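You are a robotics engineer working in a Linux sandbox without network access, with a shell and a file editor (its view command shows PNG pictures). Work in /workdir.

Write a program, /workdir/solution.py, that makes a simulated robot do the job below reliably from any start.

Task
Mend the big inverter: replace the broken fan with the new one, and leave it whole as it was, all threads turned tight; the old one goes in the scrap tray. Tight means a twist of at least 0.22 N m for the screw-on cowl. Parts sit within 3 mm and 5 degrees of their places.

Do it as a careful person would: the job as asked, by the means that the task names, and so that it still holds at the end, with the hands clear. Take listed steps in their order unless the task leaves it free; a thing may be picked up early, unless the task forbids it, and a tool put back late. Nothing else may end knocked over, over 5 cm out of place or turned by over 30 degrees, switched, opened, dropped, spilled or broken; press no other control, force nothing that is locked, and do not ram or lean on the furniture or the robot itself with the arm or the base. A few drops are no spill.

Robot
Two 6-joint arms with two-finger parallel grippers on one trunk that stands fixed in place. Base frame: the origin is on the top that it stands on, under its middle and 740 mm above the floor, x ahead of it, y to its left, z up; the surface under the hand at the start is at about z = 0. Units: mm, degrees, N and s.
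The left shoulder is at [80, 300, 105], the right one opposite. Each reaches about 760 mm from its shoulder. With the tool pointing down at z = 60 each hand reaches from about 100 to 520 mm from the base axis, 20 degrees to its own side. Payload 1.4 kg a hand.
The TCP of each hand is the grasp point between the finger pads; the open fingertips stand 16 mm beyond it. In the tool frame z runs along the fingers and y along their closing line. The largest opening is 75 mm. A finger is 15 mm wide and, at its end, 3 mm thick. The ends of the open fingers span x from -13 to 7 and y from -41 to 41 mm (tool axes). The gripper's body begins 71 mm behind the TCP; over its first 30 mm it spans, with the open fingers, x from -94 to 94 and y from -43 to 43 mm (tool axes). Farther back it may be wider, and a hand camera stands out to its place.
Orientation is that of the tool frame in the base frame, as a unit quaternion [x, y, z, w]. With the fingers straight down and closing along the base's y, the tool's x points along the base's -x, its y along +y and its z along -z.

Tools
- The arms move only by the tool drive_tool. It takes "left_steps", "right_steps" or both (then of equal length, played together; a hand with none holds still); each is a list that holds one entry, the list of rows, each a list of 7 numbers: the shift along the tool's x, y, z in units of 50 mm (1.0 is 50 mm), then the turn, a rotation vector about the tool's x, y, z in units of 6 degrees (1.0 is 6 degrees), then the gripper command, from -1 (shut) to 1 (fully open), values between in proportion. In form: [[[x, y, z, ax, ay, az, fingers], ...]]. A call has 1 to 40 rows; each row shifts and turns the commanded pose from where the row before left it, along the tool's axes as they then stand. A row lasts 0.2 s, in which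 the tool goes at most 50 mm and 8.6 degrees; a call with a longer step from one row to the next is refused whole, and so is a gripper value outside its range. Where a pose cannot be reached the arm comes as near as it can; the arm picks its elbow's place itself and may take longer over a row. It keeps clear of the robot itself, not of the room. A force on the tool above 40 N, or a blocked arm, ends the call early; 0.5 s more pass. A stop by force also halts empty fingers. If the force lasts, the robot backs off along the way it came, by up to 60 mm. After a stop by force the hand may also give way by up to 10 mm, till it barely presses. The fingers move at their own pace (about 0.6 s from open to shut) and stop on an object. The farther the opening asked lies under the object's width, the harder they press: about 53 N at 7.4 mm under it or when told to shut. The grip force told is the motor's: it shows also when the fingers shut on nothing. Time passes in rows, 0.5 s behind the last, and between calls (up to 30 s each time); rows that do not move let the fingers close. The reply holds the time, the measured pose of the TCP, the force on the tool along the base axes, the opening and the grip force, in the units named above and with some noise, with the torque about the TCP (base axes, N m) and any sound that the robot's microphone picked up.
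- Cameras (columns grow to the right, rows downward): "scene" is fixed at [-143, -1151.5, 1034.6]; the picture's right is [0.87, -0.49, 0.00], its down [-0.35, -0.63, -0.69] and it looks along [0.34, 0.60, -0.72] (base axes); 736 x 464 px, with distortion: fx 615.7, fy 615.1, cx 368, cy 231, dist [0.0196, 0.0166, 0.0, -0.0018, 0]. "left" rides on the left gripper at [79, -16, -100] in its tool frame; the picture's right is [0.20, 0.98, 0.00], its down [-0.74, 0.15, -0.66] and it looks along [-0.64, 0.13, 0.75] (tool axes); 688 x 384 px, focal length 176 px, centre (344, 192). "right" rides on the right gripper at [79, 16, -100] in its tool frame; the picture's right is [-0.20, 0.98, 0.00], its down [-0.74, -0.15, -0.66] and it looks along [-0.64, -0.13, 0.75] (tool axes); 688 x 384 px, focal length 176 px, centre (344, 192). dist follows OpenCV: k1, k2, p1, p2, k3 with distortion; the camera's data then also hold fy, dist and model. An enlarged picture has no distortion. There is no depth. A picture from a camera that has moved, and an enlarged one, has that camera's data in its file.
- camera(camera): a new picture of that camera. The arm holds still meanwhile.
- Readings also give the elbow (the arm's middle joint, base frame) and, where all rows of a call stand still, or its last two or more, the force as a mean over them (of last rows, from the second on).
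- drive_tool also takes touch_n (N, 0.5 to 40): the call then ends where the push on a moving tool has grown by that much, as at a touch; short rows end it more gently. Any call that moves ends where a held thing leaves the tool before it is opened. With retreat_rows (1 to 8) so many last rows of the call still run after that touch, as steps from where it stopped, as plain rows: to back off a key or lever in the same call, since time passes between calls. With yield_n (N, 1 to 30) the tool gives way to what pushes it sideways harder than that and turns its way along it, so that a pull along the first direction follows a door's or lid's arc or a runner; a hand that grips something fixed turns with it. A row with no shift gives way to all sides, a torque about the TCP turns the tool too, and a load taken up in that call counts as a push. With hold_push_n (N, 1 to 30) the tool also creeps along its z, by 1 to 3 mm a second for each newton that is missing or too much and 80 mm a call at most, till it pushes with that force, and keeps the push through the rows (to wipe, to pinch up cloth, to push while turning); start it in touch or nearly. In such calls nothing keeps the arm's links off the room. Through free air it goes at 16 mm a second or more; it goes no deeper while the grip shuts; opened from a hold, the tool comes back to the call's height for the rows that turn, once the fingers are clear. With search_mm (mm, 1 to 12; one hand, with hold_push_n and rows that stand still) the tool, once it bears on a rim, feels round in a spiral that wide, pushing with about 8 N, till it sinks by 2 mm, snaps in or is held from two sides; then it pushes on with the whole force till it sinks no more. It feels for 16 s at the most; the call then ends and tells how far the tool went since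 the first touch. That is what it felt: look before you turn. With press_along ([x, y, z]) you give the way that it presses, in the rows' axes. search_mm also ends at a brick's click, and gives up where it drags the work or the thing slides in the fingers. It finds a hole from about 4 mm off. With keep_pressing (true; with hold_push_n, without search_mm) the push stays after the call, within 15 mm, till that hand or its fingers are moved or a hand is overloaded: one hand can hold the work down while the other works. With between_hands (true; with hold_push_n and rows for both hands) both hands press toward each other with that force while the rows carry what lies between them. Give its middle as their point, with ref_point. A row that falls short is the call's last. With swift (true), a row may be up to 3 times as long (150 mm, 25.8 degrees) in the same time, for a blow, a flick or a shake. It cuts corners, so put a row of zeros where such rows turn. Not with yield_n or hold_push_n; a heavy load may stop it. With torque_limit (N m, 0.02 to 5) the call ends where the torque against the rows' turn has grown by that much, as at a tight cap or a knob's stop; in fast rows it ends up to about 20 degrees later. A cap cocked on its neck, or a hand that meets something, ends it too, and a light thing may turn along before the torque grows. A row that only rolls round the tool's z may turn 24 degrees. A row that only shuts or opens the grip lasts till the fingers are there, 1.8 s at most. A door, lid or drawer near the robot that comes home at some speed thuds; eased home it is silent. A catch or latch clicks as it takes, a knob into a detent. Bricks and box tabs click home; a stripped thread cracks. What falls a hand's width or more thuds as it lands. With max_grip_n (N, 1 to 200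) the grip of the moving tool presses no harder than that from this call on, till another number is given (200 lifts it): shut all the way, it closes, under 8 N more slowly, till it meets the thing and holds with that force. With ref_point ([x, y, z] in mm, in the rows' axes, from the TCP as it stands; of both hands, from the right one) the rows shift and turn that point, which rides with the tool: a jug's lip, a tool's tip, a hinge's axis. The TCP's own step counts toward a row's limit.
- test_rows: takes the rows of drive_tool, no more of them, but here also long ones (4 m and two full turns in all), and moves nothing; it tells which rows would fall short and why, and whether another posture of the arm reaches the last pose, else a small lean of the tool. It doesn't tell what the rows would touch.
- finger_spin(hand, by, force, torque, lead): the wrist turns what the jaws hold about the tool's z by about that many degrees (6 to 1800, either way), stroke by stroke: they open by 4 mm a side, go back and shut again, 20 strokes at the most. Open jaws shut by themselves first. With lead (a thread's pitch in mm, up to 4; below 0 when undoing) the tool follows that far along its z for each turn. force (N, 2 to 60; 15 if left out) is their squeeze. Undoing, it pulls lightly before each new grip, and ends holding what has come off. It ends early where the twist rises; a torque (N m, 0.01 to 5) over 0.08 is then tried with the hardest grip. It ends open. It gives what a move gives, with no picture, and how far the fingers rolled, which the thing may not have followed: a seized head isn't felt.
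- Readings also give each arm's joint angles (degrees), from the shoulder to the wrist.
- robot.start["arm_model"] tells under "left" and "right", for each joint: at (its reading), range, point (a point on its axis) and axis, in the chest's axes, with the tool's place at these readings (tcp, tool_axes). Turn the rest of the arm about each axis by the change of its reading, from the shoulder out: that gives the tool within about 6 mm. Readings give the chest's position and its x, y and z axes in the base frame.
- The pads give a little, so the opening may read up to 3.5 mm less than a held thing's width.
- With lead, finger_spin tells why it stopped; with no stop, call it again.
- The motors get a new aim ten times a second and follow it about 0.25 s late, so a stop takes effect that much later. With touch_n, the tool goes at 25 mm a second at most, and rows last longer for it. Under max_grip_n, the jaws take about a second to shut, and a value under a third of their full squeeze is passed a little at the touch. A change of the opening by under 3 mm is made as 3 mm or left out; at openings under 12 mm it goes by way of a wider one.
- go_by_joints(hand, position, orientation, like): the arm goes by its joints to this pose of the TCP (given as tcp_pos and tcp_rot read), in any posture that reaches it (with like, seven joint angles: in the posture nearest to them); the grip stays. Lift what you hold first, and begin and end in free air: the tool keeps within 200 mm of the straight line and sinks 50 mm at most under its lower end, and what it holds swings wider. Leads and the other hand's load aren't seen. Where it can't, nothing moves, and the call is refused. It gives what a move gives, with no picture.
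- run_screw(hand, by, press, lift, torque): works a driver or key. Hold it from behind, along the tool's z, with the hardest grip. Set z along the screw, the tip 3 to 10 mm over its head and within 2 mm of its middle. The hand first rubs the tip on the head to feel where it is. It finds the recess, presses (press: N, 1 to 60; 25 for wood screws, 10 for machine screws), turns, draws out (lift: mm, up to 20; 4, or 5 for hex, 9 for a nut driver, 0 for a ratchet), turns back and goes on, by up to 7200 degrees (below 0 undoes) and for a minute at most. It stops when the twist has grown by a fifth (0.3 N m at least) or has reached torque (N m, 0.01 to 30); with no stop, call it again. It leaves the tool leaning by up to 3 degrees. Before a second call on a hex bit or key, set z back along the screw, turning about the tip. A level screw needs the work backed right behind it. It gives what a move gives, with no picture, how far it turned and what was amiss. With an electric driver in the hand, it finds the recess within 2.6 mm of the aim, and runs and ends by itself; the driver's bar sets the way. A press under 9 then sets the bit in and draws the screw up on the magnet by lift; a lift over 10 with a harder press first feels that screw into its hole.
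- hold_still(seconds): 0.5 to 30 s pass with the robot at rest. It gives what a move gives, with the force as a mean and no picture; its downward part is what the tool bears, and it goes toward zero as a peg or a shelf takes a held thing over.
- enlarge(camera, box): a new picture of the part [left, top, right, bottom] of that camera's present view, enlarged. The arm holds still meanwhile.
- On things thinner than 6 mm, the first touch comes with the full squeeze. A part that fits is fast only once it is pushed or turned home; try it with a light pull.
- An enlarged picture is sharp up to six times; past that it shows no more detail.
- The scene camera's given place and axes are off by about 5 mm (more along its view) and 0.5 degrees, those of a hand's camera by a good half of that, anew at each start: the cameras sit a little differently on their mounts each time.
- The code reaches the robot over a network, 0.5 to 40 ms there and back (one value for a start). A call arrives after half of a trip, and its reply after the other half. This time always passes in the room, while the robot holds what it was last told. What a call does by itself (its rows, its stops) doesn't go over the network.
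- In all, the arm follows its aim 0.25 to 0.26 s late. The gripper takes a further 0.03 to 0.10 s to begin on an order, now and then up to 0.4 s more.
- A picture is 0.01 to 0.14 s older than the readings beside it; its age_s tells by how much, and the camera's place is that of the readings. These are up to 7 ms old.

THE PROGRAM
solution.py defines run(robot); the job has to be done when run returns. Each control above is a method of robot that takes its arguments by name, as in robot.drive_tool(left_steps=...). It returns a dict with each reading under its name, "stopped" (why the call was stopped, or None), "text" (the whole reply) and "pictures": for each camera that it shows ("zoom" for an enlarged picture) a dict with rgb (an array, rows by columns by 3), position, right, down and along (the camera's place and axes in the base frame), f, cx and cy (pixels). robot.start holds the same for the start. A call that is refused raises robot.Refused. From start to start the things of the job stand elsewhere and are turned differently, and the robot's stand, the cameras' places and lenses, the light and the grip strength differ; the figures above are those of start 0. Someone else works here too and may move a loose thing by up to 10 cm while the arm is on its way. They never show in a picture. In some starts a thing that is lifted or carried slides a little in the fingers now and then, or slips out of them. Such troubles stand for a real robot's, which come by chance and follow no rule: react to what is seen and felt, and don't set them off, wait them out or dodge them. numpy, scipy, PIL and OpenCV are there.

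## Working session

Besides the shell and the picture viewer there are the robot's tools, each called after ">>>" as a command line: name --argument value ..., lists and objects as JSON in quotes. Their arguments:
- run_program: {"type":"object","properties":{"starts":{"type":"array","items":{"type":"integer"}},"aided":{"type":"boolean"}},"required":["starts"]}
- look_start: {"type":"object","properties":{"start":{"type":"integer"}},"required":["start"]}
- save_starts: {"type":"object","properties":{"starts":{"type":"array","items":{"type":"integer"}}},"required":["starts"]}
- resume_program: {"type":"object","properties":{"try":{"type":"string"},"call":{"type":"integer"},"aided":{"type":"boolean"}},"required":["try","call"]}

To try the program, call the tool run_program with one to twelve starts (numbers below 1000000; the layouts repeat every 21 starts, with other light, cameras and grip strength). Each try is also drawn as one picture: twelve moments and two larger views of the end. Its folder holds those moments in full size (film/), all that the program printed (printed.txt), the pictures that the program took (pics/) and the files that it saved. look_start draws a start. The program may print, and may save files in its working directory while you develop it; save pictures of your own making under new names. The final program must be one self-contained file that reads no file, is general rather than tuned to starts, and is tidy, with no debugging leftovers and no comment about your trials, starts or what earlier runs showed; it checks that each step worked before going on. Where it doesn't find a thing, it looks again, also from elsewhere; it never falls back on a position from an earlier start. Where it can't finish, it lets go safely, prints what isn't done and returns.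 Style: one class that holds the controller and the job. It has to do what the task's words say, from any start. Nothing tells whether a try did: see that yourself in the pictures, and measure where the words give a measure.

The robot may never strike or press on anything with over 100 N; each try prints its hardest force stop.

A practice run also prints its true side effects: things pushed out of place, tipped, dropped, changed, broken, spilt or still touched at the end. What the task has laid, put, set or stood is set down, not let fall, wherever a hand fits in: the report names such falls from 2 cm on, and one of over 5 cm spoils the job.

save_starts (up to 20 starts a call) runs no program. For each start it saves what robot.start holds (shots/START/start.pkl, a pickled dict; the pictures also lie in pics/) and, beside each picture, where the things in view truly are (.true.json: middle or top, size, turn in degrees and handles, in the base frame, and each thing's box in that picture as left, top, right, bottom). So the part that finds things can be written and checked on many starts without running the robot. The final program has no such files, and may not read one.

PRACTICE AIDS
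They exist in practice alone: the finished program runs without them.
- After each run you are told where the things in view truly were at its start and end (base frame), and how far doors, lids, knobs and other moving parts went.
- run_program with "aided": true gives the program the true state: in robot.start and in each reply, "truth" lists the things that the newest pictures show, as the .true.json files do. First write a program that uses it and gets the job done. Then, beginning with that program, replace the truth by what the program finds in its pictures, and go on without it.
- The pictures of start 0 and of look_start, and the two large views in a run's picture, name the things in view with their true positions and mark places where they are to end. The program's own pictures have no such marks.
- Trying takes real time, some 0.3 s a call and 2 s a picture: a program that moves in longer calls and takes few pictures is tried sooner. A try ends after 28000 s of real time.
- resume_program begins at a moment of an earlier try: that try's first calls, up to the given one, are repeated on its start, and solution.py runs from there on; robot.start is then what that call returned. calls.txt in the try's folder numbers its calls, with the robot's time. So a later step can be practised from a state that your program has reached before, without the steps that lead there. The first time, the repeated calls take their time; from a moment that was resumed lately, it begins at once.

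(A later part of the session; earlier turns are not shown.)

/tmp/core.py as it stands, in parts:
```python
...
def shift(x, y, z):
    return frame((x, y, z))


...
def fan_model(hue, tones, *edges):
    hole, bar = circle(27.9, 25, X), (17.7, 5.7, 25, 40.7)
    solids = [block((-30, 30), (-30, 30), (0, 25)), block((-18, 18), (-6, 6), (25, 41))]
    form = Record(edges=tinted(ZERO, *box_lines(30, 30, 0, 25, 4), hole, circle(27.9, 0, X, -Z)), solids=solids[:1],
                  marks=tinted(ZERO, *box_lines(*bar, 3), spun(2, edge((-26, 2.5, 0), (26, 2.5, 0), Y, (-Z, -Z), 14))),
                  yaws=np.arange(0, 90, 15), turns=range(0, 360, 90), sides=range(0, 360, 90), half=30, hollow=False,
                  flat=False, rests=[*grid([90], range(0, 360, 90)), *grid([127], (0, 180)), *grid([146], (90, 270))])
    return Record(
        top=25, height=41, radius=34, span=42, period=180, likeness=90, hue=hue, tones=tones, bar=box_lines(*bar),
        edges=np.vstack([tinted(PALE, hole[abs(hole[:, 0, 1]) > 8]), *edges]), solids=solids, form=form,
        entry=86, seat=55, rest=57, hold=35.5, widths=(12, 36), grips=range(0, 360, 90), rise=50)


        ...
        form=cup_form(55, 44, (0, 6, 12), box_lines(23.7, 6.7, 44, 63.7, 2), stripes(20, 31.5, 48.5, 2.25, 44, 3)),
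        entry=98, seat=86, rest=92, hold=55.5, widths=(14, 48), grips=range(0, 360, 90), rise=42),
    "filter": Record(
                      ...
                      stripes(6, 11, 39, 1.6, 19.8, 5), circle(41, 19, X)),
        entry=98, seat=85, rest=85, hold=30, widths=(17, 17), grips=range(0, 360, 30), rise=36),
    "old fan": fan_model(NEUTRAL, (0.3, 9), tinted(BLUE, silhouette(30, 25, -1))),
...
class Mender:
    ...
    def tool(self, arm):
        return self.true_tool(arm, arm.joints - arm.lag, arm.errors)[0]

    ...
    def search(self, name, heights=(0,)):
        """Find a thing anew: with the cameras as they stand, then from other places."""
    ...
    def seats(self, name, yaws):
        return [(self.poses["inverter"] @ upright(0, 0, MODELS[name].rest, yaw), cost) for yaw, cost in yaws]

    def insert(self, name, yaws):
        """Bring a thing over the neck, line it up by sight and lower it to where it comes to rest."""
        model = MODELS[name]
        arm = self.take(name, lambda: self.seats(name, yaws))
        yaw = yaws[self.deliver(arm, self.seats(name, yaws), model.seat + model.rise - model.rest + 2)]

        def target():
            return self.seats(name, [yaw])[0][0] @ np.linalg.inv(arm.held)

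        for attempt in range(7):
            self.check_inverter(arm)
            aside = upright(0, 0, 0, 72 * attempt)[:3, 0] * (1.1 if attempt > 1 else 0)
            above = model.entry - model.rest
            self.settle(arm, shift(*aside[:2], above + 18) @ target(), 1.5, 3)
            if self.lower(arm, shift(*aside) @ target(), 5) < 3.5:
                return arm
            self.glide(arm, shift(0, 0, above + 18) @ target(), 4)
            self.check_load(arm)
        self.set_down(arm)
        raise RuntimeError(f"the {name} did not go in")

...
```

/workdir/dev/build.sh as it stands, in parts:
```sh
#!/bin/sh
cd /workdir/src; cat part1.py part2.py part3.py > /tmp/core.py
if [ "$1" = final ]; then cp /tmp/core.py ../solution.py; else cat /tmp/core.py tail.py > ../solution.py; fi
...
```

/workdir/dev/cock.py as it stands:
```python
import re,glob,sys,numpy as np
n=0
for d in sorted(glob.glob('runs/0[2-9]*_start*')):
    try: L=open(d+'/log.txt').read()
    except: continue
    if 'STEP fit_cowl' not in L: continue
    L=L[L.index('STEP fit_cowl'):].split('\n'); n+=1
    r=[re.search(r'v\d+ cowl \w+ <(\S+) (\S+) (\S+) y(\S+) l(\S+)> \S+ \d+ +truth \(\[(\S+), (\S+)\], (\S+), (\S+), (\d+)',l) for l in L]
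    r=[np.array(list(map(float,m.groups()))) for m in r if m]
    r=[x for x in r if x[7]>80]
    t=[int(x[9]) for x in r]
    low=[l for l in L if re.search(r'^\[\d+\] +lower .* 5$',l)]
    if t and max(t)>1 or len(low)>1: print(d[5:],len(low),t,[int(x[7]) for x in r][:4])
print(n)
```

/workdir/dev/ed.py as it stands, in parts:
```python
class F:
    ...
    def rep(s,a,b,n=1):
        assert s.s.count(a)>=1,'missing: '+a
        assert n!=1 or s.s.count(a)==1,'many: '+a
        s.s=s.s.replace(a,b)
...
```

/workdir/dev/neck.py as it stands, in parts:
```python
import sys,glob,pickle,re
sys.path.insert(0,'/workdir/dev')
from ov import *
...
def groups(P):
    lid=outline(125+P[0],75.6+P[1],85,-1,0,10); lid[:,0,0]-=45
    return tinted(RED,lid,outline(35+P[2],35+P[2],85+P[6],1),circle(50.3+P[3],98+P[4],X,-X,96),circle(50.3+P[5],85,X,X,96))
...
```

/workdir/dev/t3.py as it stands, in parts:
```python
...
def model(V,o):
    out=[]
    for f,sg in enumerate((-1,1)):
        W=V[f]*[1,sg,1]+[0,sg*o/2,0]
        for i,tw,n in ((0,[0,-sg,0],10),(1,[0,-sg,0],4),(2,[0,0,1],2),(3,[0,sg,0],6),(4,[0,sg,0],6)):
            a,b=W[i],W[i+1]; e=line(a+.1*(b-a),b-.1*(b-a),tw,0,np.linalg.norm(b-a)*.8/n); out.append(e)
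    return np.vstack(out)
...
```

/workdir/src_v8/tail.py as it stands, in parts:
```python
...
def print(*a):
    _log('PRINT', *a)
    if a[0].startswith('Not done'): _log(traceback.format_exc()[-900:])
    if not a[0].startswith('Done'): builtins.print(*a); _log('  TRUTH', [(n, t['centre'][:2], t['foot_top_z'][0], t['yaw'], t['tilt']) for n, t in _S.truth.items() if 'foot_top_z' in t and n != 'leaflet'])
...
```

```bash
cd /workdir; cat > dev/bias2.py <<'EOF'
import re,glob,sys,numpy as np
np.set_printoptions(precision=2,suppress=True)
res={}
for d in sorted(glob.glob('runs/05[1-9]_start*')+glob.glob('runs/06*_start*')):
    try: L=open(d+'/log.txt').read().split('\n')
    except: continue
    step=None; rec={}; held=None
    for l in L:
        m=re.search(r'STEP (\w+)',l)
        if m: step=m.group(1)
        if 'inspect' in l: held=None
        m=re.search(r'v\d+ (cowl|filter|new fan|old fan|inverter) OK <(\S+) (\S+) (\S+) y(\S+) l(\S+)> (\S+) (\d+) (.*)truth \(\[(\S+), (\S+)\], (\S+), (\S+), (\d+)',l)
        if not m: continue
        g=m.groups(); p=np.array(list(map(float,g[1:6]))); t=np.array(list(map(float,g[9:14])))
        if 'slid' in g[8]: held=g[0]; continue
        if g[0]=='inverter': rec.setdefault(('inv',step,held),[]).append(p[:3])
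        elif t[2]>50 and t[4]==0: rec.setdefault((g[0],step,None),[]).append(p[:3]-(0,0,t[2]))
    ref=rec.get(('inv','scrap_old_fan',None))
    if not ref: continue
    ref=ref[0]; b=ref[:2]-(60,300*np.sign(ref[1])); b/=np.hypot(*b)
    for k,v in rec.items():
        v=np.median(v,0); res.setdefault(k,[]).append([(v[:2]-ref[:2])@b,v[2]])
for k,v in res.items():
    v=np.array(v)
    if len(v)>10: print(k,len(v),'radial,z median',np.median(v,0),'sd',v.std(0))
EOF
python dev/bias2.py
```

```text
('cowl', 'survey', None) 71 radial,z median [-0.55 -0.05] sd [0.72 0.24]
('inv', 'survey', None) 71 radial,z median [-2.38  0.7 ] sd [2.27 0.44]
('cowl', 'remove_cowl', None) 71 radial,z median [-0.79  0.3 ] sd [0.44 0.24]
('inv', 'remove_filter', None) 71 radial,z median [0.09 0.8 ] sd [0.46 0.37]
('filter', 'remove_filter', None) 71 radial,z median [-0.8   1.25] sd [1.82 0.3 ]
('inv', 'scrap_old_fan', None) 71 radial,z median [0.  0.7] sd [0.   0.35]
('old fan', 'scrap_old_fan', None) 71 radial,z median [-0.53  1.4 ] sd [6.11 0.32]
('inv', 'fit_new_fan', 'new fan') 69 radial,z median [-0.21  0.8 ] sd [0.69 0.49]
('inv', 'fit_filter', 'filter') 68 radial,z median [-0.04  0.62] sd [0.5  0.37]
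('inv', 'fit_filter', None) 68 radial,z median [0.27 0.8 ] sd [0.42 0.31]
('filter', 'fit_filter', None) 68 radial,z median [0.23 1.4 ] sd [1.57 0.35]
('inv', 'fit_cowl', 'cowl') 65 radial,z median [0.49 0.8 ] sd [0.5  0.37]
('cowl', 'fit_cowl', None) 58 radial,z median [-0.91  0.3 ] sd [0.31 0.21]
```

```bash
cd /workdir; sed -n 384,658p runs/059_start185/log.txt | grep -vE "^\[[0-9]+\] +d[0-9]+ |errors| = \.$| = True" | cut -c1-170 | head -70
```

```text
[239] PRINT Done: scrap the old fan.
[239] STEP fit_new_fan real 425s
[239] insert new fan ((0 0) (180 0))
[239]  fetch new fan .
[239]   plan new fan ((<349.1 -184.6 57.2 y-111.0 l0.3> 0) (<349.1 -184.6 57.2 y69.0 l0.3> 0))
[239]    = (right grip(w12 c7 phi30) None)
[240]   approach right <360.0 172.0 44.2 y48.5 l30.0> [ 0.  0. 32.]
[247]   look right new fan 22
[248]       v35 new fan OK <380.8 180.7 2.7 y47.6 l0.6> 0.94 111  truth ([376.0, 176.0], 0.0, 48.0, 0)
[248]   plan new fan ((<349.1 -184.6 57.2 y-111.0 l0.3> 0) (<349.1 -184.6 57.2 y69.0 l0.3> 0))
[248]    = (left grip(w36 c7 phi10) <355.0 140.3 0.0 y60.0 l0.0>)
[248]   travel right <226.1 -335.2 205.0 y-12.0 l12.0>
[250]   calibrate left new fan
[251]    approach left <357.4 189.4 109.0 y-20.4 l20.0>
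[257]       v36 new fan OK <375.7 182.3 -1.3 y44.3 l3.1> 0.96 128  truth ([376.0, 176.0], 0.0, 48.0, 0)
[257]    approach left <375.6 175.8 83.0 y28.5 l20.0>
[263]       v37 new fan OK <373.5 177.0 -0.0 y44.2 l0.8> 0.92 109  truth ([376.0, 176.0], 0.0, 48.0, 0)
[263]    approach left <376.3 176.6 83.0 y-71.3 l20.0>
[268]       v38 new fan OK <376.2 175.1 -0.2 y46.6 l0.3> 0.78 104  truth ([376.0, 176.0], 0.0, 48.0, 0)
[268]    approach left <355.0 232.3 91.0 y-36.5 l20.0>
[273]       v39 new fan OK <375.5 175.1 0.2 y46.6 l0.1> 0.91 98  truth ([376.0, 176.0], 0.0, 48.0, 0)
[273]    approach left <378.7 142.1 81.0 y-11.5 l20.0>
[280]       v40 new fan OK <376.7 175.7 0.6 y46.7 l0.3> 0.88 115  truth ([376.0, 176.0], 0.0, 48.0, 0)
[280]   plan new fan ((<349.1 -184.6 57.2 y-111.0 l0.3> 0) (<349.1 -184.6 57.2 y69.0 l0.3> 0))
[280]    = (left grip(w36 c7 phi10) <330.0 115.3 0.0 y60.0 l0.0>)
[281]   approach left <374.6 176.5 45.3 y-42.9 l10.0> [ 0.  0. 32.]
[284]   look left new fan 22
[285]       v41 new fan OK <375.3 175.1 -0.2 y47.0 l0.3> 0.83 101  truth ([376.0, 176.0], 0.0, 48.0, 0)
[287]   lower left <374.2 176.3 45.1 y-43.0 l9.8>
[292]    = -0.59
[292]   clasp left new fan grip(w36 c7 phi10)
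[295]   check_load left
[296]       v42 new fan OK <380.5 172.2 45.5 y47.2 l0.2> 0.82 80 ('slid', array([-0.4, -0. , -0.4, -0.2, -0.1,  0.1])) truth ([380.0, 174.0], 45.0, 48.0, 0)
[296]   = <330.0 115.3 0.0 y60.0 l0.0>
[296]  set_down left <330.0 115.3 0.0 y60.0 l0.0>
[296]   approach left <328.5 116.4 44.0 y-29.9 l10.0> [ 0.  0. 72.]
[300]   check_load left
[301]       v43 new fan OK <328.4 115.1 70.0 y59.9 l1.1> 0.80 78 ('slid', array([0. , 0. , 0.1, 0. , 0. , 0. ])) truth ([330.0, 115.0], 69.0, 61.0, 1)
[301]   put left <330.0 115.3 0.0 y60.0 l0.0>
[301]    lower left <328.4 116.4 44.1 y-29.9 l10.0> 20
[316]     = -0.02
[319]    look left new fan 18
[320]        v44 new fan OK <330.3 113.7 0.4 y59.8 l0.2> 0.89 108  truth ([331.0, 114.0], 0.0, 61.0, 0)
[320]  fetch new fan .
[320]   plan new fan ((<349.1 -184.6 57.2 y-111.0 l0.3> 0) (<349.1 -184.6 57.2 y69.0 l0.3> 0))
[320]    = (right grip(w12 c3 phi20) None)
[320]   travel left <226.1 335.4 205.0 y12.0 l12.0>
[324]   approach right <328.7 110.9 45.3 y59.8 l19.8> [ 0.1  0.1 32. ]
[329]   look right new fan 22
[330]       v45 new fan FAIL <352.3 89.9 5.1 y152.7 l0.2> 0.11 15  truth ([398.0, 83.0], 0.0, 61.0, 0)
[330]    = False
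[330]   search new fan (0 88)
[331]    check_place right new fan [400.  84.   0.] <330.3 113.7 0.4 y59.8 l0.2>
[332]        v46 new fan OK <403.0 86.1 2.2 y60.1 l0.6> 0.98 126  truth ([398.0, 83.0], 0.0, 61.0, 0)
[332]   plan new fan ((<349.1 -184.6 57.2 y-111.0 l0.3> 0) (<349.1 -184.6 57.2 y69.0 l0.3> 0))
[332]    = (left grip(w36 c7 phi10) <255.0 40.3 0.0 y30.0 l0.0>)
[332]   travel right <226.1 -335.2 205.0 y-12.0 l12.0>
[336]   approach left <404.2 88.2 45.3 y-29.9 l10.0> [ 0.  0. 32.]
[340]   look left new fan 22
[341]       v47 new fan OK <397.0 81.6 0.7 y59.7 l0.5> 0.87 104  truth ([398.0, 83.0], 0.0, 61.0, 0)
[343]   lower left <395.4 82.8 46.0 y-30.3 l10.3>
[348]    = 0.18
[348]   clasp left new fan grip(w36 c7 phi10)
[351]   check_load left
[352]       v48 new fan OK <401.8 78.4 47.4 y59.8 l0.6> 0.88 86 ('slid', array([ 0.6, -0.1,  0.6,  0. ,  0.3, -0. ])) truth ([403.0, 81.0], 47.0, 61.0, 0)
[352]   = <255.0 40.3 0.0 y30.0 l0.0>
[352]  set_down left <255.0 40.3 0.0 y30.0 l0.0>
[352]   approach left <254.6 41.3 45.4 y-60.0 l10.3> [ 0.  0. 72.]
[357]   check_load left
[358]       v49 new fan OK <256.1 41.1 72.4 y29.5 l0.1> 0.82 80 ('slid', array([-0. , -0. , -0. ,  0.1,  0.1, -0. ])) truth ([259.0, 41.0], 71.0, 31.0, 1)
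```

```bash
cd /workdir; cat > /tmp/e.py <<'EOF'
import sys; sys.path.insert(0,'/workdir/dev')
from ed import F
with F('part1.py') as f:
    f.rep("entry=86, seat=55, rest=57, hold=35.5, widths=(12, 36), grips=range(0, 360, 90), rise=50)","entry=86, seat=55, rest=57, hold=35.5, widths=(12, 36), grips=range(0, 360, 90), rise=50, parallax=0)")
    f.rep("grips=range(0, 360, 90), rise=42),","grips=range(0, 360, 90), rise=42, parallax=1.4),")
    f.rep("grips=range(0, 360, 30), rise=36),","grips=range(0, 360, 30), rise=36, parallax=0.9),")
with F('part3.py') as f:
    f.rep('''        """Bring a thing over the neck, line it up by sight and lower it to where it comes to rest."""
''','''        """Bring a thing over the neck, line it up by sight and lower it to where it comes to rest.

        While a thing hides the neck's far side, the neck seems farther from the camera by that thing's parallax.
        """
''')
    f.rep('''            return self.seats(name, [yaw])[0][0] @ np.linalg.inv(arm.held)
''','''            tool = self.seats(name, [yaw])[0][0] @ np.linalg.inv(arm.held)
            return shift(*model.parallax * tool[:2, 0], 0) @ tool
''')
EOF
python /tmp/e.py; dev/build.sh; awk 'length>120' /tmp/core.py | wc -l
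```

```text
0
```

>>> run_program --starts '[187,188,189,190,191,192,193,194,195,196,197,198]' --aided true

```text
start 187: the program ran to its end; ended at 585 s after 485 calls; force stops 0; side effects: none; picture: runs/060_start187/film.png
truly, at the start (base frame, mm): big inverter middle [375.0, -279.0, 49.0], turned -94.0 degrees; new fan middle [174.0, -92.0, 21.0], turned 16.0 degrees; screw-on cowl middle [372.0, -324.0, 118.0], turned -94.0 degrees; mend scrap top [294.0, -622.0, 4.0], turned -53.0 degrees; leaflet middle [647.0, -354.0, 203.0], turned -94.0 degrees; scrap tray middle [294.0, -622.0, 15.0], turned -53.0 degrees
truly, at the end (base frame, mm): big inverter middle [375.0, -279.0, 49.0], turned -94.0 degrees; screw-on cowl middle [372.0, -324.0, 118.0], turned 176.0 degrees; broken fan middle [294.0, -624.0, 25.0], turned -144.0 degrees; mend scrap top [294.0, -622.0, 4.0], turned -53.0 degrees; scrap tray middle [294.0, -622.0, 15.0], turned -53.0 degrees; leaflet middle [647.0, -354.0, 203.0], turned -94.0 degrees

start 188: the program ran to its end; ended at 580 s after 481 calls; force stops 0; side effects: none; picture: runs/060_start188/film.png
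truly, at the start (base frame, mm): big inverter middle [364.0, -264.0, 49.0], turned -90.0 degrees; new fan middle [261.0, -74.0, 21.0], turned 36.0 degrees; screw-on cowl middle [364.0, -309.0, 118.0], turned -23.0 degrees; mend scrap top [311.0, -551.0, 4.0], turned -91.0 degrees; scrap tray middle [311.0, -551.0, 15.0], turned -91.0 degrees; leaflet middle [641.0, -268.0, 203.0], turned -90.0 degrees
truly, at the end (base frame, mm): big inverter middle [364.0, -264.0, 49.0], turned -90.0 degrees; screw-on cowl middle [364.0, -309.0, 118.0], turned 0.0 degrees; broken fan middle [321.0, -553.0, 25.0], turned 179.0 degrees; mend scrap top [311.0, -551.0, 4.0], turned -91.0 degrees; scrap tray middle [311.0, -551.0, 15.0], turned -91.0 degrees; leaflet middle [641.0, -268.0, 203.0], turned -90.0 degrees

start 189: the program ran to its end; ended at 576 s after 469 calls; force stops 0; side effects: none; picture: runs/060_start189/film.png
truly, at the start (base frame, mm): big inverter middle [292.0, -315.0, 49.0], turned -123.0 degrees; new fan middle [253.0, -46.0, 21.0], turned -151.0 degrees; screw-on cowl middle [267.0, -353.0, 118.0], turned -123.0 degrees; mend scrap top [198.0, -585.0, 4.0], turned -67.0 degrees; leaflet middle [644.0, -352.0, 203.0], turned -91.0 degrees; scrap tray middle [198.0, -585.0, 15.0], turned -67.0 degrees
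truly, at the end (base frame, mm): big inverter middle [292.0, -315.0, 49.0], turned -123.0 degrees; screw-on cowl middle [267.0, -353.0, 118.0], turned -108.0 degrees; broken fan middle [198.0, -585.0, 25.0], turned -157.0 degrees; mend scrap top [198.0, -585.0, 4.0], turned -67.0 degrees; scrap tray middle [198.0, -585.0, 15.0], turned -67.0 degrees; leaflet middle [644.0, -352.0, 203.0], turned -91.0 degrees

start 190: the program ran to its end; ended at 596 s after 496 calls; force stops 0; side effects: none; picture: runs/060_start190/film.png
truly, at the start (base frame, mm): big inverter middle [332.0, -179.0, 49.0], turned -110.0 degrees; new fan middle [148.0, 126.0, 21.0], turned -136.0 degrees; screw-on cowl middle [317.0, -221.0, 118.0], turned -107.0 degrees; mend scrap top [344.0, -570.0, 4.0], turned -99.0 degrees; leaflet middle [655.0, -217.0, 203.0], turned -90.0 degrees; scrap tray middle [344.0, -570.0, 15.0], turned -99.0 degrees
truly, at the end (base frame, mm): big inverter middle [332.0, -179.0, 49.0], turned -110.0 degrees; screw-on cowl middle [316.0, -221.0, 118.0], turned -65.0 degrees; broken fan middle [343.0, -571.0, 25.0], turned 170.0 degrees; mend scrap top [344.0, -570.0, 4.0], turned -99.0 degrees; scrap tray middle [344.0, -570.0, 15.0], turned -99.0 degrees; leaflet middle [655.0, -217.0, 203.0], turned -90.0 degrees

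start 191: the program ran to its end; ended at 630 s after 513 calls; force stops 0; side effects: none; picture: runs/060_start191/film.png
truly, at the start (base frame, mm): big inverter middle [338.0, -162.0, 49.0], turned -58.0 degrees; new fan middle [451.0, 57.0, 21.0], turned 173.0 degrees; screw-on cowl middle [362.0, -200.0, 118.0], turned -58.0 degrees; mend scrap top [431.0, -522.0, 4.0], turned -104.0 degrees; leaflet middle [650.0, -243.0, 203.0], turned -91.0 degrees; scrap tray middle [431.0, -522.0, 15.0], turned -104.0 degrees
truly, at the end (base frame, mm): big inverter middle [338.0, -162.0, 49.0], turned -58.0 degrees; new fan middle [362.0, -200.0, 76.0], turned 122.0 degrees; screw-on cowl middle [362.0, -200.0, 118.0], turned -74.0 degrees; broken fan middle [434.0, -525.0, 25.0], turned -30.0 degrees; mend scrap top [431.0, -522.0, 4.0], turned -104.0 degrees; scrap tray middle [431.0, -522.0, 15.0], turned -104.0 degrees; leaflet middle [650.0, -243.0, 203.0], turned -91.0 degrees
Setback: the new fan was not seen well enough to calibrate the left arm.

start 192: the program ran to its end; ended at 578 s after 487 calls; force stops 0; side effects: none; picture: runs/060_start192/film.png
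truly, at the start (base frame, mm): big inverter middle [300.0, -354.0, 49.0], turned -75.0 degrees; new fan middle [349.0, -87.0, 21.0], turned 113.0 degrees; screw-on cowl middle [312.0, -397.0, 118.0], turned -75.0 degrees; mend scrap top [235.0, -614.0, 4.0], turned -82.0 degrees; scrap tray middle [235.0, -614.0, 15.0], turned -82.0 degrees
truly, at the end (base frame, mm): big inverter middle [300.0, -354.0, 49.0], turned -75.0 degrees; screw-on cowl middle [312.0, -397.0, 118.0], turned -106.0 degrees; broken fan middle [235.0, -617.0, 25.0], turned -83.0 degrees; mend scrap top [235.0, -614.0, 4.0], turned -82.0 degrees; scrap tray middle [235.0, -614.0, 15.0], turned -82.0 degrees; leaflet middle [633.0, -303.0, 203.0], turned -90.0 degrees

start 193: the program ran to its end; ended at 598 s after 470 calls; force stops 0; side effects: none; picture: runs/060_start193/film.png
truly, at the start (base frame, mm): big inverter middle [324.0, -163.0, 49.0], turned -51.0 degrees; new fan middle [132.0, 170.0, 21.0], turned -113.0 degrees; screw-on cowl middle [352.0, -197.0, 118.0], turned -51.0 degrees; mend scrap top [334.0, -570.0, 4.0], turned -99.0 degrees; leaflet middle [654.0, -164.0, 203.0], turned -87.0 degrees; scrap tray middle [334.0, -570.0, 15.0], turned -99.0 degrees
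truly, at the end (base frame, mm): big inverter middle [324.0, -163.0, 49.0], turned -51.0 degrees; screw-on cowl middle [352.0, -197.0, 118.0], turned -81.0 degrees; broken fan middle [334.0, -570.0, 25.0], turned -10.0 degrees; mend scrap top [334.0, -570.0, 4.0], turned -99.0 degrees; scrap tray middle [334.0, -570.0, 15.0], turned -99.0 degrees

start 194: the program ran to its end; ended at 589 s after 478 calls; force stops 0; side effects: none; picture: runs/060_start194/film.png
truly, at the start (base frame, mm): big inverter middle [356.0, -313.0, 49.0], turned -137.0 degrees; new fan middle [307.0, -90.0, 21.0], turned 26.0 degrees; screw-on cowl middle [323.0, -344.0, 118.0], turned -129.0 degrees; mend scrap top [273.0, -618.0, 4.0], turned -114.0 degrees; leaflet middle [648.0, -319.0, 203.0], turned -89.0 degrees; scrap tray middle [273.0, -618.0, 15.0], turned -114.0 degrees
truly, at the end (base frame, mm): big inverter middle [356.0, -313.0, 49.0], turned -136.0 degrees; screw-on cowl middle [323.0, -344.0, 118.0], turned -92.0 degrees; broken fan middle [273.0, -619.0, 25.0], turned 156.0 degrees; mend scrap top [273.0, -618.0, 4.0], turned -114.0 degrees; scrap tray middle [273.0, -618.0, 15.0], turned -114.0 degrees; leaflet middle [648.0, -319.0, 203.0], turned -89.0 degrees

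start 195: the program ran to its end; ended at 605 s after 508 calls; force stops 0; side effects: none; picture: runs/060_start195/film.png
truly, at the start (base frame, mm): big inverter middle [344.0, -263.0, 49.0], turned -73.0 degrees; new fan middle [334.0, -36.0, 21.0], turned -41.0 degrees; screw-on cowl middle [357.0, -306.0, 118.0], turned -73.0 degrees; mend scrap top [256.0, -532.0, 4.0], turned -81.0 degrees; scrap tray middle [256.0, -532.0, 15.0], turned -81.0 degrees; leaflet middle [658.0, -331.0, 203.0], turned -92.0 degrees
truly, at the end (base frame, mm): big inverter middle [344.0, -264.0, 49.0], turned -73.0 degrees; screw-on cowl middle [357.0, -306.0, 118.0], turned -178.0 degrees; broken fan middle [257.0, -534.0, 25.0], turned -51.0 degrees; mend scrap top [257.0, -532.0, 4.0], turned -81.0 degrees; scrap tray middle [257.0, -532.0, 15.0], turned -81.0 degrees; leaflet middle [658.0, -331.0, 203.0], turned -92.0 degrees

start 196: the program ran to its end; ended at 616 s after 492 calls; force stops 0; side effects: none; picture: runs/060_start196/film.png
truly, at the start (base frame, mm): big inverter middle [323.0, -196.0, 49.0], turned -158.0 degrees; new fan middle [133.0, 89.0, 21.0], turned -63.0 degrees; screw-on cowl middle [282.0, -213.0, 118.0], turned -154.0 degrees; mend scrap top [210.0, -457.0, 4.0], turned -124.0 degrees; leaflet middle [657.0, -190.0, 203.0], turned -91.0 degrees; scrap tray middle [210.0, -457.0, 15.0], turned -124.0 degrees
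truly, at the end (base frame, mm): big inverter middle [323.0, -196.0, 49.0], turned -158.0 degrees; screw-on cowl middle [282.0, -213.0, 118.0], turned -173.0 degrees; broken fan middle [211.0, -458.0, 25.0], turned 146.0 degrees; mend scrap top [210.0, -457.0, 4.0], turned -124.0 degrees; scrap tray middle [210.0, -457.0, 15.0], turned -124.0 degrees
Setback: the cowl slipped out of the hand.

start 197: the program ran to its end; ended at 605 s after 501 calls; force stops 0; side effects: none; picture: runs/060_start197/film.png
truly, at the start (base frame, mm): big inverter middle [243.0, -153.0, 49.0], turned -78.0 degrees; new fan middle [460.0, 61.0, 21.0], turned -74.0 degrees; screw-on cowl middle [252.0, -197.0, 118.0], turned -77.0 degrees; mend scrap top [435.0, -467.0, 4.0], turned -127.0 degrees; scrap tray middle [435.0, -467.0, 15.0], turned -127.0 degrees; leaflet middle [658.0, -163.0, 203.0], turned -92.0 degrees
truly, at the end (base frame, mm): big inverter middle [243.0, -153.0, 49.0], turned -78.0 degrees; new fan middle [252.0, -197.0, 76.0], turned -77.0 degrees; screw-on cowl middle [252.0, -197.0, 118.0], turned -63.0 degrees; broken fan middle [439.0, -470.0, 25.0], turned -128.0 degrees; mend scrap top [435.0, -467.0, 4.0], turned -127.0 degrees; scrap tray middle [435.0, -467.0, 15.0], turned -127.0 degrees

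start 198: the program ran to its end; ended at 614 s after 501 calls; force stops 0; side effects: none; picture: runs/060_start198/film.png
truly, at the start (base frame, mm): big inverter middle [344.0, -149.0, 49.0], turned -96.0 degrees; new fan middle [99.0, 9.0, 21.0], turned 87.0 degrees; screw-on cowl middle [339.0, -194.0, 118.0], turned -96.0 degrees; mend scrap top [297.0, -566.0, 4.0], turned -53.0 degrees; leaflet middle [645.0, -235.0, 203.0], turned -93.0 degrees; scrap tray middle [297.0, -566.0, 15.0], turned -53.0 degrees
truly, at the end (base frame, mm): big inverter middle [344.0, -149.0, 49.0], turned -96.0 degrees; screw-on cowl middle [339.0, -194.0, 118.0], turned -66.0 degrees; broken fan middle [295.0, -567.0, 25.0], turned 127.0 degrees; mend scrap top [297.0, -566.0, 4.0], turned -53.0 degrees; scrap tray middle [297.0, -566.0, 15.0], turned -53.0 degrees; leaflet middle [645.0, -235.0, 203.0], turned -93.0 degrees
```

```bash
cd /workdir; python dev/stats.py 060 | grep -E "FAIL \['|insert|idle|rms"; python dev/cock.py | grep ^060; grep -n -B42 "not seen well" runs/060_start191/log.txt | grep -vE "\] +d[0-9]+ | = \.$| = True" | cut -c1-230
```

```text
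('new fan', 'hand') 21 share [0.69 0.7  0.84] count 67.0 FAIL ['189:0.65/64', '190:0.61/61', '194:0.67/66'] 3
('old fan', 'hand') 25 share [0.7  0.72 0.85] count 61.0 FAIL ['187:0.67/57', '189:0.58/49', '192:0.64/55'] 3
('tray', 'bench') 28 share [0.74 0.8  0.95] count 39.0 FAIL ['188:0.77/20', '188:0.64/25', '188:0.49/29', '188:0.47/21', '188:0.64/29', '190:0.46/33', '194:0.56/23', '194:0.55/24'] 33
rms [0.31 0.32 0.35 0.36 0.37 0.93]
insert lowers {3: 10, 4: ['195', '197']}
idle [0.09 0.09 0.11 0.12] tz [0.8  0.83 1.   1.01]
060_start197 2 [0, 0, 0, 0, 0, 0, 0, 0, 0] [91, 90, 90, 89]
410-[256]   = 3.37
414-[259]  look right old fan 18
415-[260]      v40 old fan OK <434.9 -526.5 7.0 y-30.5 l0.6> 0.72 76  truth ([434.0, -525.0], 4.0, -30.0, 0)
417-[260] PRINT Done: scrap the old fan.
418-[260] STEP fit_new_fan real 341s
419-[260] insert new fan ((0 0) (180 0))
420-[260]  fetch new fan .
421-[260]   plan new fan ((<364.5 -199.9 57.5 y-58.3 l0.3> 0) (<364.5 -199.9 57.5 y121.7 l0.3> 0))
422-[260]    = (left grip(w12 c3 phi20) <305.0 75.1 0.0 y-30.0 l0.0>)
423-[260]   travel right <226.2 -335.4 205.0 y-12.0 l12.0>
428-[264]   calibrate left new fan
430-[265]    approach left <434.2 69.0 109.0 y-31.7 l20.0>
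437-[273]       v41 new fan FAIL <418.0 65.5 -6.7 y61.2 l3.1> 0.10 12  truth ([360.0, 89.0], 0.0, 177.0, 0)
438-[273]    approach left <455.5 55.9 83.0 y18.3 l20.0>
444-[279]       v42 new fan FAIL <416.6 94.3 -8.0 y83.2 l5.0> 0.11 14  truth ([360.0, 89.0], 0.0, 177.0, 0)
445-[279]    search new fan (0.00)
446-[280]     check_place left new fan [364. 100.   0.] <455.5 55.9 0.0 y-8.0 l0.0>
447-[281]         v43 new fan OK <360.9 92.9 6.5 y-3.0 l1.8> 0.90 72  truth ([360.0, 89.0], 0.0, 177.0, 0)
449:[281] PRINT Setback: the new fan was not seen well enough to calibrate the left arm.
```

```bash
cd /workdir; awk '/STEP scrap_old_fan/,/Done: scrap/' runs/060_start188/log.txt | grep -vE "\] +d[0-9]+ | = \.$| = True" | cut -c1-170; grep " tray " runs/060_start188/log.txt | head -3 | cut -c1-170
```

```text
[210] STEP scrap_old_fan real 271s
[210] inspect old fan
[210]  travel right <365.0 -312.8 150.0 y-2.4 l12.0>
[212]  look right inverter
[213]      v36 inverter OK <364.8 -313.6 0.1 y-90.0 l0.1> 0.98 173  truth ([364.0, -264.0], 0.0, -90.0, 0)
[213]  look right old fan
[214]      v37 old fan OK <364.2 -313.3 55.6 y-90.1 l0.2> 0.94 75  truth ([364.0, -309.0], 55.0, -90.0, 0)
[214]  = <-0.2 -0.7 55.5 y-0.0 l0.3>
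[214] fetch old fan .
[214]  plan old fan .
[214]   = (right grip(w12 c5 phi0) None)
[215]  approach right <364.0 -313.3 101.1 y89.9 l0.2> [-0.1 -0.  32. ]
[219]  look right old fan 22
[220]      v38 old fan OK <363.5 -313.6 55.9 y-90.4 l0.2> 1.00 63  truth ([364.0, -309.0], 55.0, -90.0, 0)
[221]  lower right <363.4 -313.7 101.4 y89.6 l0.2>
[226]   = 1.66
[226]  clasp right old fan grip(w12 c5 phi0)
[229]  check_load right
[230]      v39 old fan OK <368.1 -312.6 106.2 y-90.2 l1.1> 0.94 79 ('slid', array([-0.4, -0.2,  0.5,  0.3, -0.1, -0.1])) truth ([368.0, -308.0], 105.0, -90.0, 1)
[230] approach right <311.2 -555.5 51.2 y-1.2 l0.3> [ 0.  0. 45.]
[235] check_load right
[236]     v40 old fan OK <313.1 -557.5 47.0 y179.3 l0.6> 0.89 75 ('slid', array([ 0.2, -0.5,  0.7,  0.4,  0.4,  0. ])) truth ([314.0, -552.0], 46.0, 179.0, 0)
[236] look right tray 20
[237]     v41 tray OK <318.8 -556.9 1.3 y88.8 l0.2> 0.84 48  truth ([311.0, -551.0], 0.0, -91.0, 0)
[237] put right <318.8 -556.9 4.0 y178.8 l0.2>
[239]  lower right <318.3 -556.8 51.9 y-1.3 l0.8> 20
[249]   = 0.01
[252]  look right old fan 18
[253]      v42 old fan OK <319.5 -558.4 4.6 y179.2 l1.6> 0.82 81  truth ([321.0, -553.0], 4.0, 179.0, 0)
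[253] PRINT Done: scrap the old fan.
[35]  check_place None tray [ 304. -504.    0.] None
[36]      v8 tray FAIL <314.3 -525.1 -0.5 y178.9 l0.4> 0.77 20  truth ([311.0, -551.0], 0.0, -91.0, 0)
[36]  check_place None tray [ 552. -280.    0.] None
```

```bash
cd /workdir; awk '/search tray/,/search new fan/' runs/060_start188/log.txt | grep -E " v[0-9]+ |approach" | cut -c1-130; for d in runs/05[1-9]_start* runs/060_start*; do [ -f $d/log.txt ] && echo "$(awk '/search tray/,/search new fan/' $d/log.txt | head -200 | grep -c ' approach') $(awk '/search new fan/,/Done: find/' $d/log.txt | awk '/Done: find/{exit} {print}' | grep -c ' approach') $d"; done | sort | uniq -w4 -c
```

```text
[36]      v8 tray FAIL <314.3 -525.1 -0.5 y178.9 l0.4> 0.77 20  truth ([311.0, -551.0], 0.0, -91.0, 0)
[37]      v9 tray FAIL <528.8 -292.1 -1.6 y89.1 l0.1> 0.64 25  truth ([311.0, -551.0], 0.0, -91.0, 0)
[38]      v10 tray FAIL <528.5 -143.9 0.8 y90.0 l0.7> 0.49 29  truth ([311.0, -551.0], 0.0, -91.0, 0)
[38]  approach right <190.0 -190.8 205.0 y40.0 l12.0>
[43]      v11 tray FAIL <299.5 -526.0 -0.5 y-1.4 l0.0> 0.39 12  truth ([311.0, -551.0], 0.0, -91.0, 0)
[44]      v12 tray FAIL <566.3 -457.1 -0.4 y89.7 l0.1> 0.47 21  truth ([311.0, -551.0], 0.0, -91.0, 0)
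[45]      v13 tray FAIL <134.6 359.9 0.0 y169.9 l0.0> 0.00 0  truth ([311.0, -551.0], 0.0, -91.0, 0)
[47]      v14 tray FAIL <529.7 -144.1 -0.2 y90.0 l0.7> 0.64 29  truth ([311.0, -551.0], 0.0, -91.0, 0)
[48]      v15 tray FAIL <326.0 -88.5 3.5 y28.6 l0.1> 0.17 10  truth ([311.0, -551.0], 0.0, -91.0, 0)
[49]      v16 tray FAIL <262.7 -277.2 0.2 y141.4 l0.0> 0.04 1  truth ([311.0, -551.0], 0.0, -91.0, 0)
[49]  approach right <229.8 -300.1 205.0 y0.0 l12.0>
[55]      v17 tray OK <311.8 -555.6 -0.2 y88.9 l0.2> 1.00 72  truth ([311.0, -551.0], 0.0, -91.0, 0)
     33 0 0 runs/051_start104
     26 0 1 runs/051_start103
      1 0 2 runs/059_start184
      6 1 0 runs/051_start113
      2 1 1 runs/052_start115
      2 1 2 runs/052_start121
      1 11 0 runs/053_start137
     13 2 0 runs/051_start110
      1 2 1 runs/051_start109
```

```bash
cd /workdir; cat > dev/false.py <<'EOF'
import re,glob,sys,numpy as np
out=[]
for d in sorted(glob.glob('runs/05[1-9]_start*')+glob.glob('runs/06*_start*')+glob.glob('runs/037_start*')):
    try: L=open(d+'/log.txt').read().split('\n')
    except: continue
    for l in L:
        m=re.search(r'v(\d+) (cowl|filter|new fan|old fan|tray) (\w+) <(\S+) (\S+) (\S+) y(\S+) l(\S+)> (\S+) (\d+) (.*)truth \(\[(\S+), (\S+)\], (\S+), (\S+), (\d+)',l)
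        if not m or 'slid' in l: continue
        g=m.groups(); e=np.hypot(float(g[3])-float(g[11]),float(g[4])-float(g[12]))
        if e>35 and (float(g[8])>0.5 and int(g[9])>=18 or g[2]=='OK'): out.append((g[1],float(g[8]),int(g[9]),g[2],d[5:8]+'.'+d[14:]+':'+g[0],round(float(g[3])),round(float(g[4])),round(e)))
for o in sorted(out,reverse=True): print(*o)
EOF
python dev/false.py | head -40; awk '/search tray/,/Done: find/' runs/053_start137/log.txt | grep -E " v[0-9]+ |approach|PRINT" | cut -c1-130 | head -40
```

```text
tray 0.64 29 FAIL 060.188:14 530 -144 462
tray 0.64 25 FAIL 060.188:9 529 -292 338
tray 0.64 21 FAIL 053.137:8 516 309 470
tray 0.62 21 FAIL 053.137:14 518 303 465
tray 0.6 21 FAIL 053.137:31 518 302 463
tray 0.6 21 FAIL 053.137:28 518 301 463
tray 0.6 21 FAIL 053.137:24 518 301 463
tray 0.6 21 FAIL 053.137:18 518 301 463
tray 0.58 18 FAIL 056.142:9 527 292 431
tray 0.56 23 FAIL 060.194:10 573 -484 329
tray 0.55 24 FAIL 060.194:13 550 -156 538
tray 0.54 20 FAIL 059.179:9 98 572 788
tray 0.52 31 FAIL 057.153:13 549 -206 438
tray 0.51 19 FAIL 052.121:8 109 690 794
new fan 0.58 65 FAIL 037.94:107 225 -176 389
new fan 0.58 64 FAIL 052.118:70 245 -345 87
new fan 0.54 27 FAIL 056.139:38 189 -48 205
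new fan 0.54 21 FAIL 037.99:11 370 748 846
new fan 0.53 29 FAIL 057.162:9 367 817 915
new fan 0.53 20 FAIL 051.105:10 322 734 783
new fan 0.52 65 FAIL 057.161:12 575 -202 485
[41]      v8 tray FAIL <516.5 309.0 1.3 y91.5 l0.0> 0.64 21  truth ([414.0, -150.0], 0.0, -72.0, 0)
[42]      v9 tray FAIL <74.5 155.7 -1.0 y100.4 l0.1> 0.26 19  truth ([414.0, -150.0], 0.0, -72.0, 0)
[43]      v10 tray FAIL <522.4 96.0 0.4 y91.4 l0.0> 0.38 20  truth ([414.0, -150.0], 0.0, -72.0, 0)
[43]  approach left <190.3 190.7 205.0 y-40.0 l12.0>
[49]      v11 tray FAIL <404.0 -130.0 0.0 y107.5 l0.0> 0.47 15  truth ([414.0, -150.0], 0.0, -72.0, 0)
[50]      v12 tray FAIL <293.7 -819.6 -1.8 y178.6 l0.7> 0.17 12  truth ([414.0, -150.0], 0.0, -72.0, 0)
[51]      v13 tray FAIL <236.0 -812.0 -1.9 y96.9 l0.8> 0.25 18  truth ([414.0, -150.0], 0.0, -72.0, 0)
[53]      v14 tray FAIL <518.2 303.2 -0.6 y91.4 l0.0> 0.62 21  truth ([414.0, -150.0], 0.0, -72.0, 0)
[54]      v15 tray FAIL <522.4 96.0 0.4 y91.4 l0.0> 0.38 20  truth ([414.0, -150.0], 0.0, -72.0, 0)
[55]      v16 tray FAIL <74.5 155.0 -0.4 y100.5 l0.1> 0.28 20  truth ([414.0, -150.0], 0.0, -72.0, 0)
[55]  approach left <230.1 300.0 205.0 y0.0 l12.0>
[61]      v17 tray FAIL <404.0 -138.0 -0.1 y106.7 l0.3> 0.49 34  truth ([414.0, -150.0], 0.0, -72.0, 0)
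[63]      v18 tray FAIL <518.2 301.3 -0.5 y91.4 l0.0> 0.60 21  truth ([414.0, -150.0], 0.0, -72.0, 0)
[64]      v19 tray FAIL <74.5 155.1 -0.4 y100.4 l0.1> 0.25 18  truth ([414.0, -150.0], 0.0, -72.0, 0)
[65]      v20 tray FAIL <522.5 94.0 0.4 y91.4 l0.0> 0.38 20  truth ([414.0, -150.0], 0.0, -72.0, 0)
[65]  approach left <104.1 135.8 205.0 y-75.0 l12.0>
[70]      v21 tray FAIL <390.2 -188.4 -0.2 y19.1 l0.2> 0.16 5  truth ([414.0, -150.0], 0.0, -72.0, 0)
[71]      v22 tray FAIL <297.5 -856.8 3.2 y11.1 l0.1> 0.22 16  truth ([414.0, -150.0], 0.0, -72.0, 0)
[72]      v23 tray FAIL <454.1 -43.7 -0.1 y61.2 l0.0> 0.19 9  truth ([414.0, -150.0], 0.0, -72.0, 0)
[74]      v24 tray FAIL <518.2 301.2 -0.6 y91.4 l0.0> 0.60 21  truth ([414.0, -150.0], 0.0, -72.0, 0)
[75]      v25 tray FAIL <74.8 155.2 -1.4 y100.4 l0.1> 0.25 18  truth ([414.0, -150.0], 0.0, -72.0, 0)
[76]      v26 tray FAIL <522.5 94.0 0.4 y91.4 l0.0> 0.38 20  truth ([414.0, -150.0], 0.0, -72.0, 0)
[76]  approach left <190.3 409.3 205.0 y40.0 l12.0>
[80]      v27 tray FAIL <456.3 880.3 1.0 y146.7 l0.0> 0.10 5  truth ([414.0, -150.0], 0.0, -72.0, 0)
[82]      v28 tray FAIL <518.5 300.7 -0.9 y91.4 l0.0> 0.60 21  truth ([414.0, -150.0], 0.0, -72.0, 0)
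[83]      v29 tray FAIL <522.4 98.0 0.3 y91.4 l0.0> 0.37 20  truth ([414.0, -150.0], 0.0, -72.0, 0)
[84]      v30 tray FAIL <74.9 155.3 -2.0 y100.4 l0.2> 0.25 18  truth ([414.0, -150.0], 0.0, -72.0, 0)
[84]  approach left <104.1 464.2 205.0 y75.0 l12.0>
[90]      v31 tray FAIL <518.0 301.6 -0.4 y91.5 l0.0> 0.60 21  truth ([414.0, -150.0], 0.0, -72.0, 0)
[91]      v32 tray FAIL <74.9 155.1 -1.6 y100.4 l0.1> 0.26 19  truth ([414.0, -150.0], 0.0, -72.0, 0)
[92]      v33 tray FAIL <522.4 96.0 0.4 y91.4 l0.0> 0.38 20  truth ([414.0, -150.0], 0.0, -72.0, 0)
[93]  approach right <236.3 -152.2 205.0 y40.0 l12.0>
[98]      v34 tray OK <418.0 -124.0 9.1 y111.4 l2.0> 1.00 64  truth ([414.0, -150.0], 0.0, -72.0, 0)
[100]      v35 new fan OK <184.1 207.0 -4.8 y48.3 l0.4> 0.92 121  truth ([190.0, 200.0], 0.0, 48.0, 0)
[100] PRINT Done: find the parts.
[301]      v62 tray FAIL <418.5 -187.3 -0.5 y-73.0 l0.0> 0.47 20  truth ([414.0, -150.0], 0.0, -72.0, 0)
[302]      v63 tray FAIL <486.0 -769.9 -0.8 y98.1 l0.1> 0.17 9  truth ([414.0, -150.0], 0.0, -72.0, 0)
[303]      v64 tray FAIL <246.1 -860.1 0.3 y88.8 l0.1> 0.38 20  truth ([414.0, -150.0], 0.0, -72.0, 0)
[305]      v65 tray FAIL <259.2 120.3 -1.9 y-28.4 l0.1> 0.14 10  truth ([414.0, -150.0], 0.0, -72.0, 0)
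[306]      v66 tray FAIL <117.4 276.6 -2.1 y48.4 l0.1> 0.52 14  truth ([414.0, -150.0], 0.0, -72.0, 0)
```

```bash
cd /workdir; python dev/ov.py 053.137:11 053.137:17 053.137:8 060.188:14 060.188:41 060.188:8
```

```text
(no output)
```

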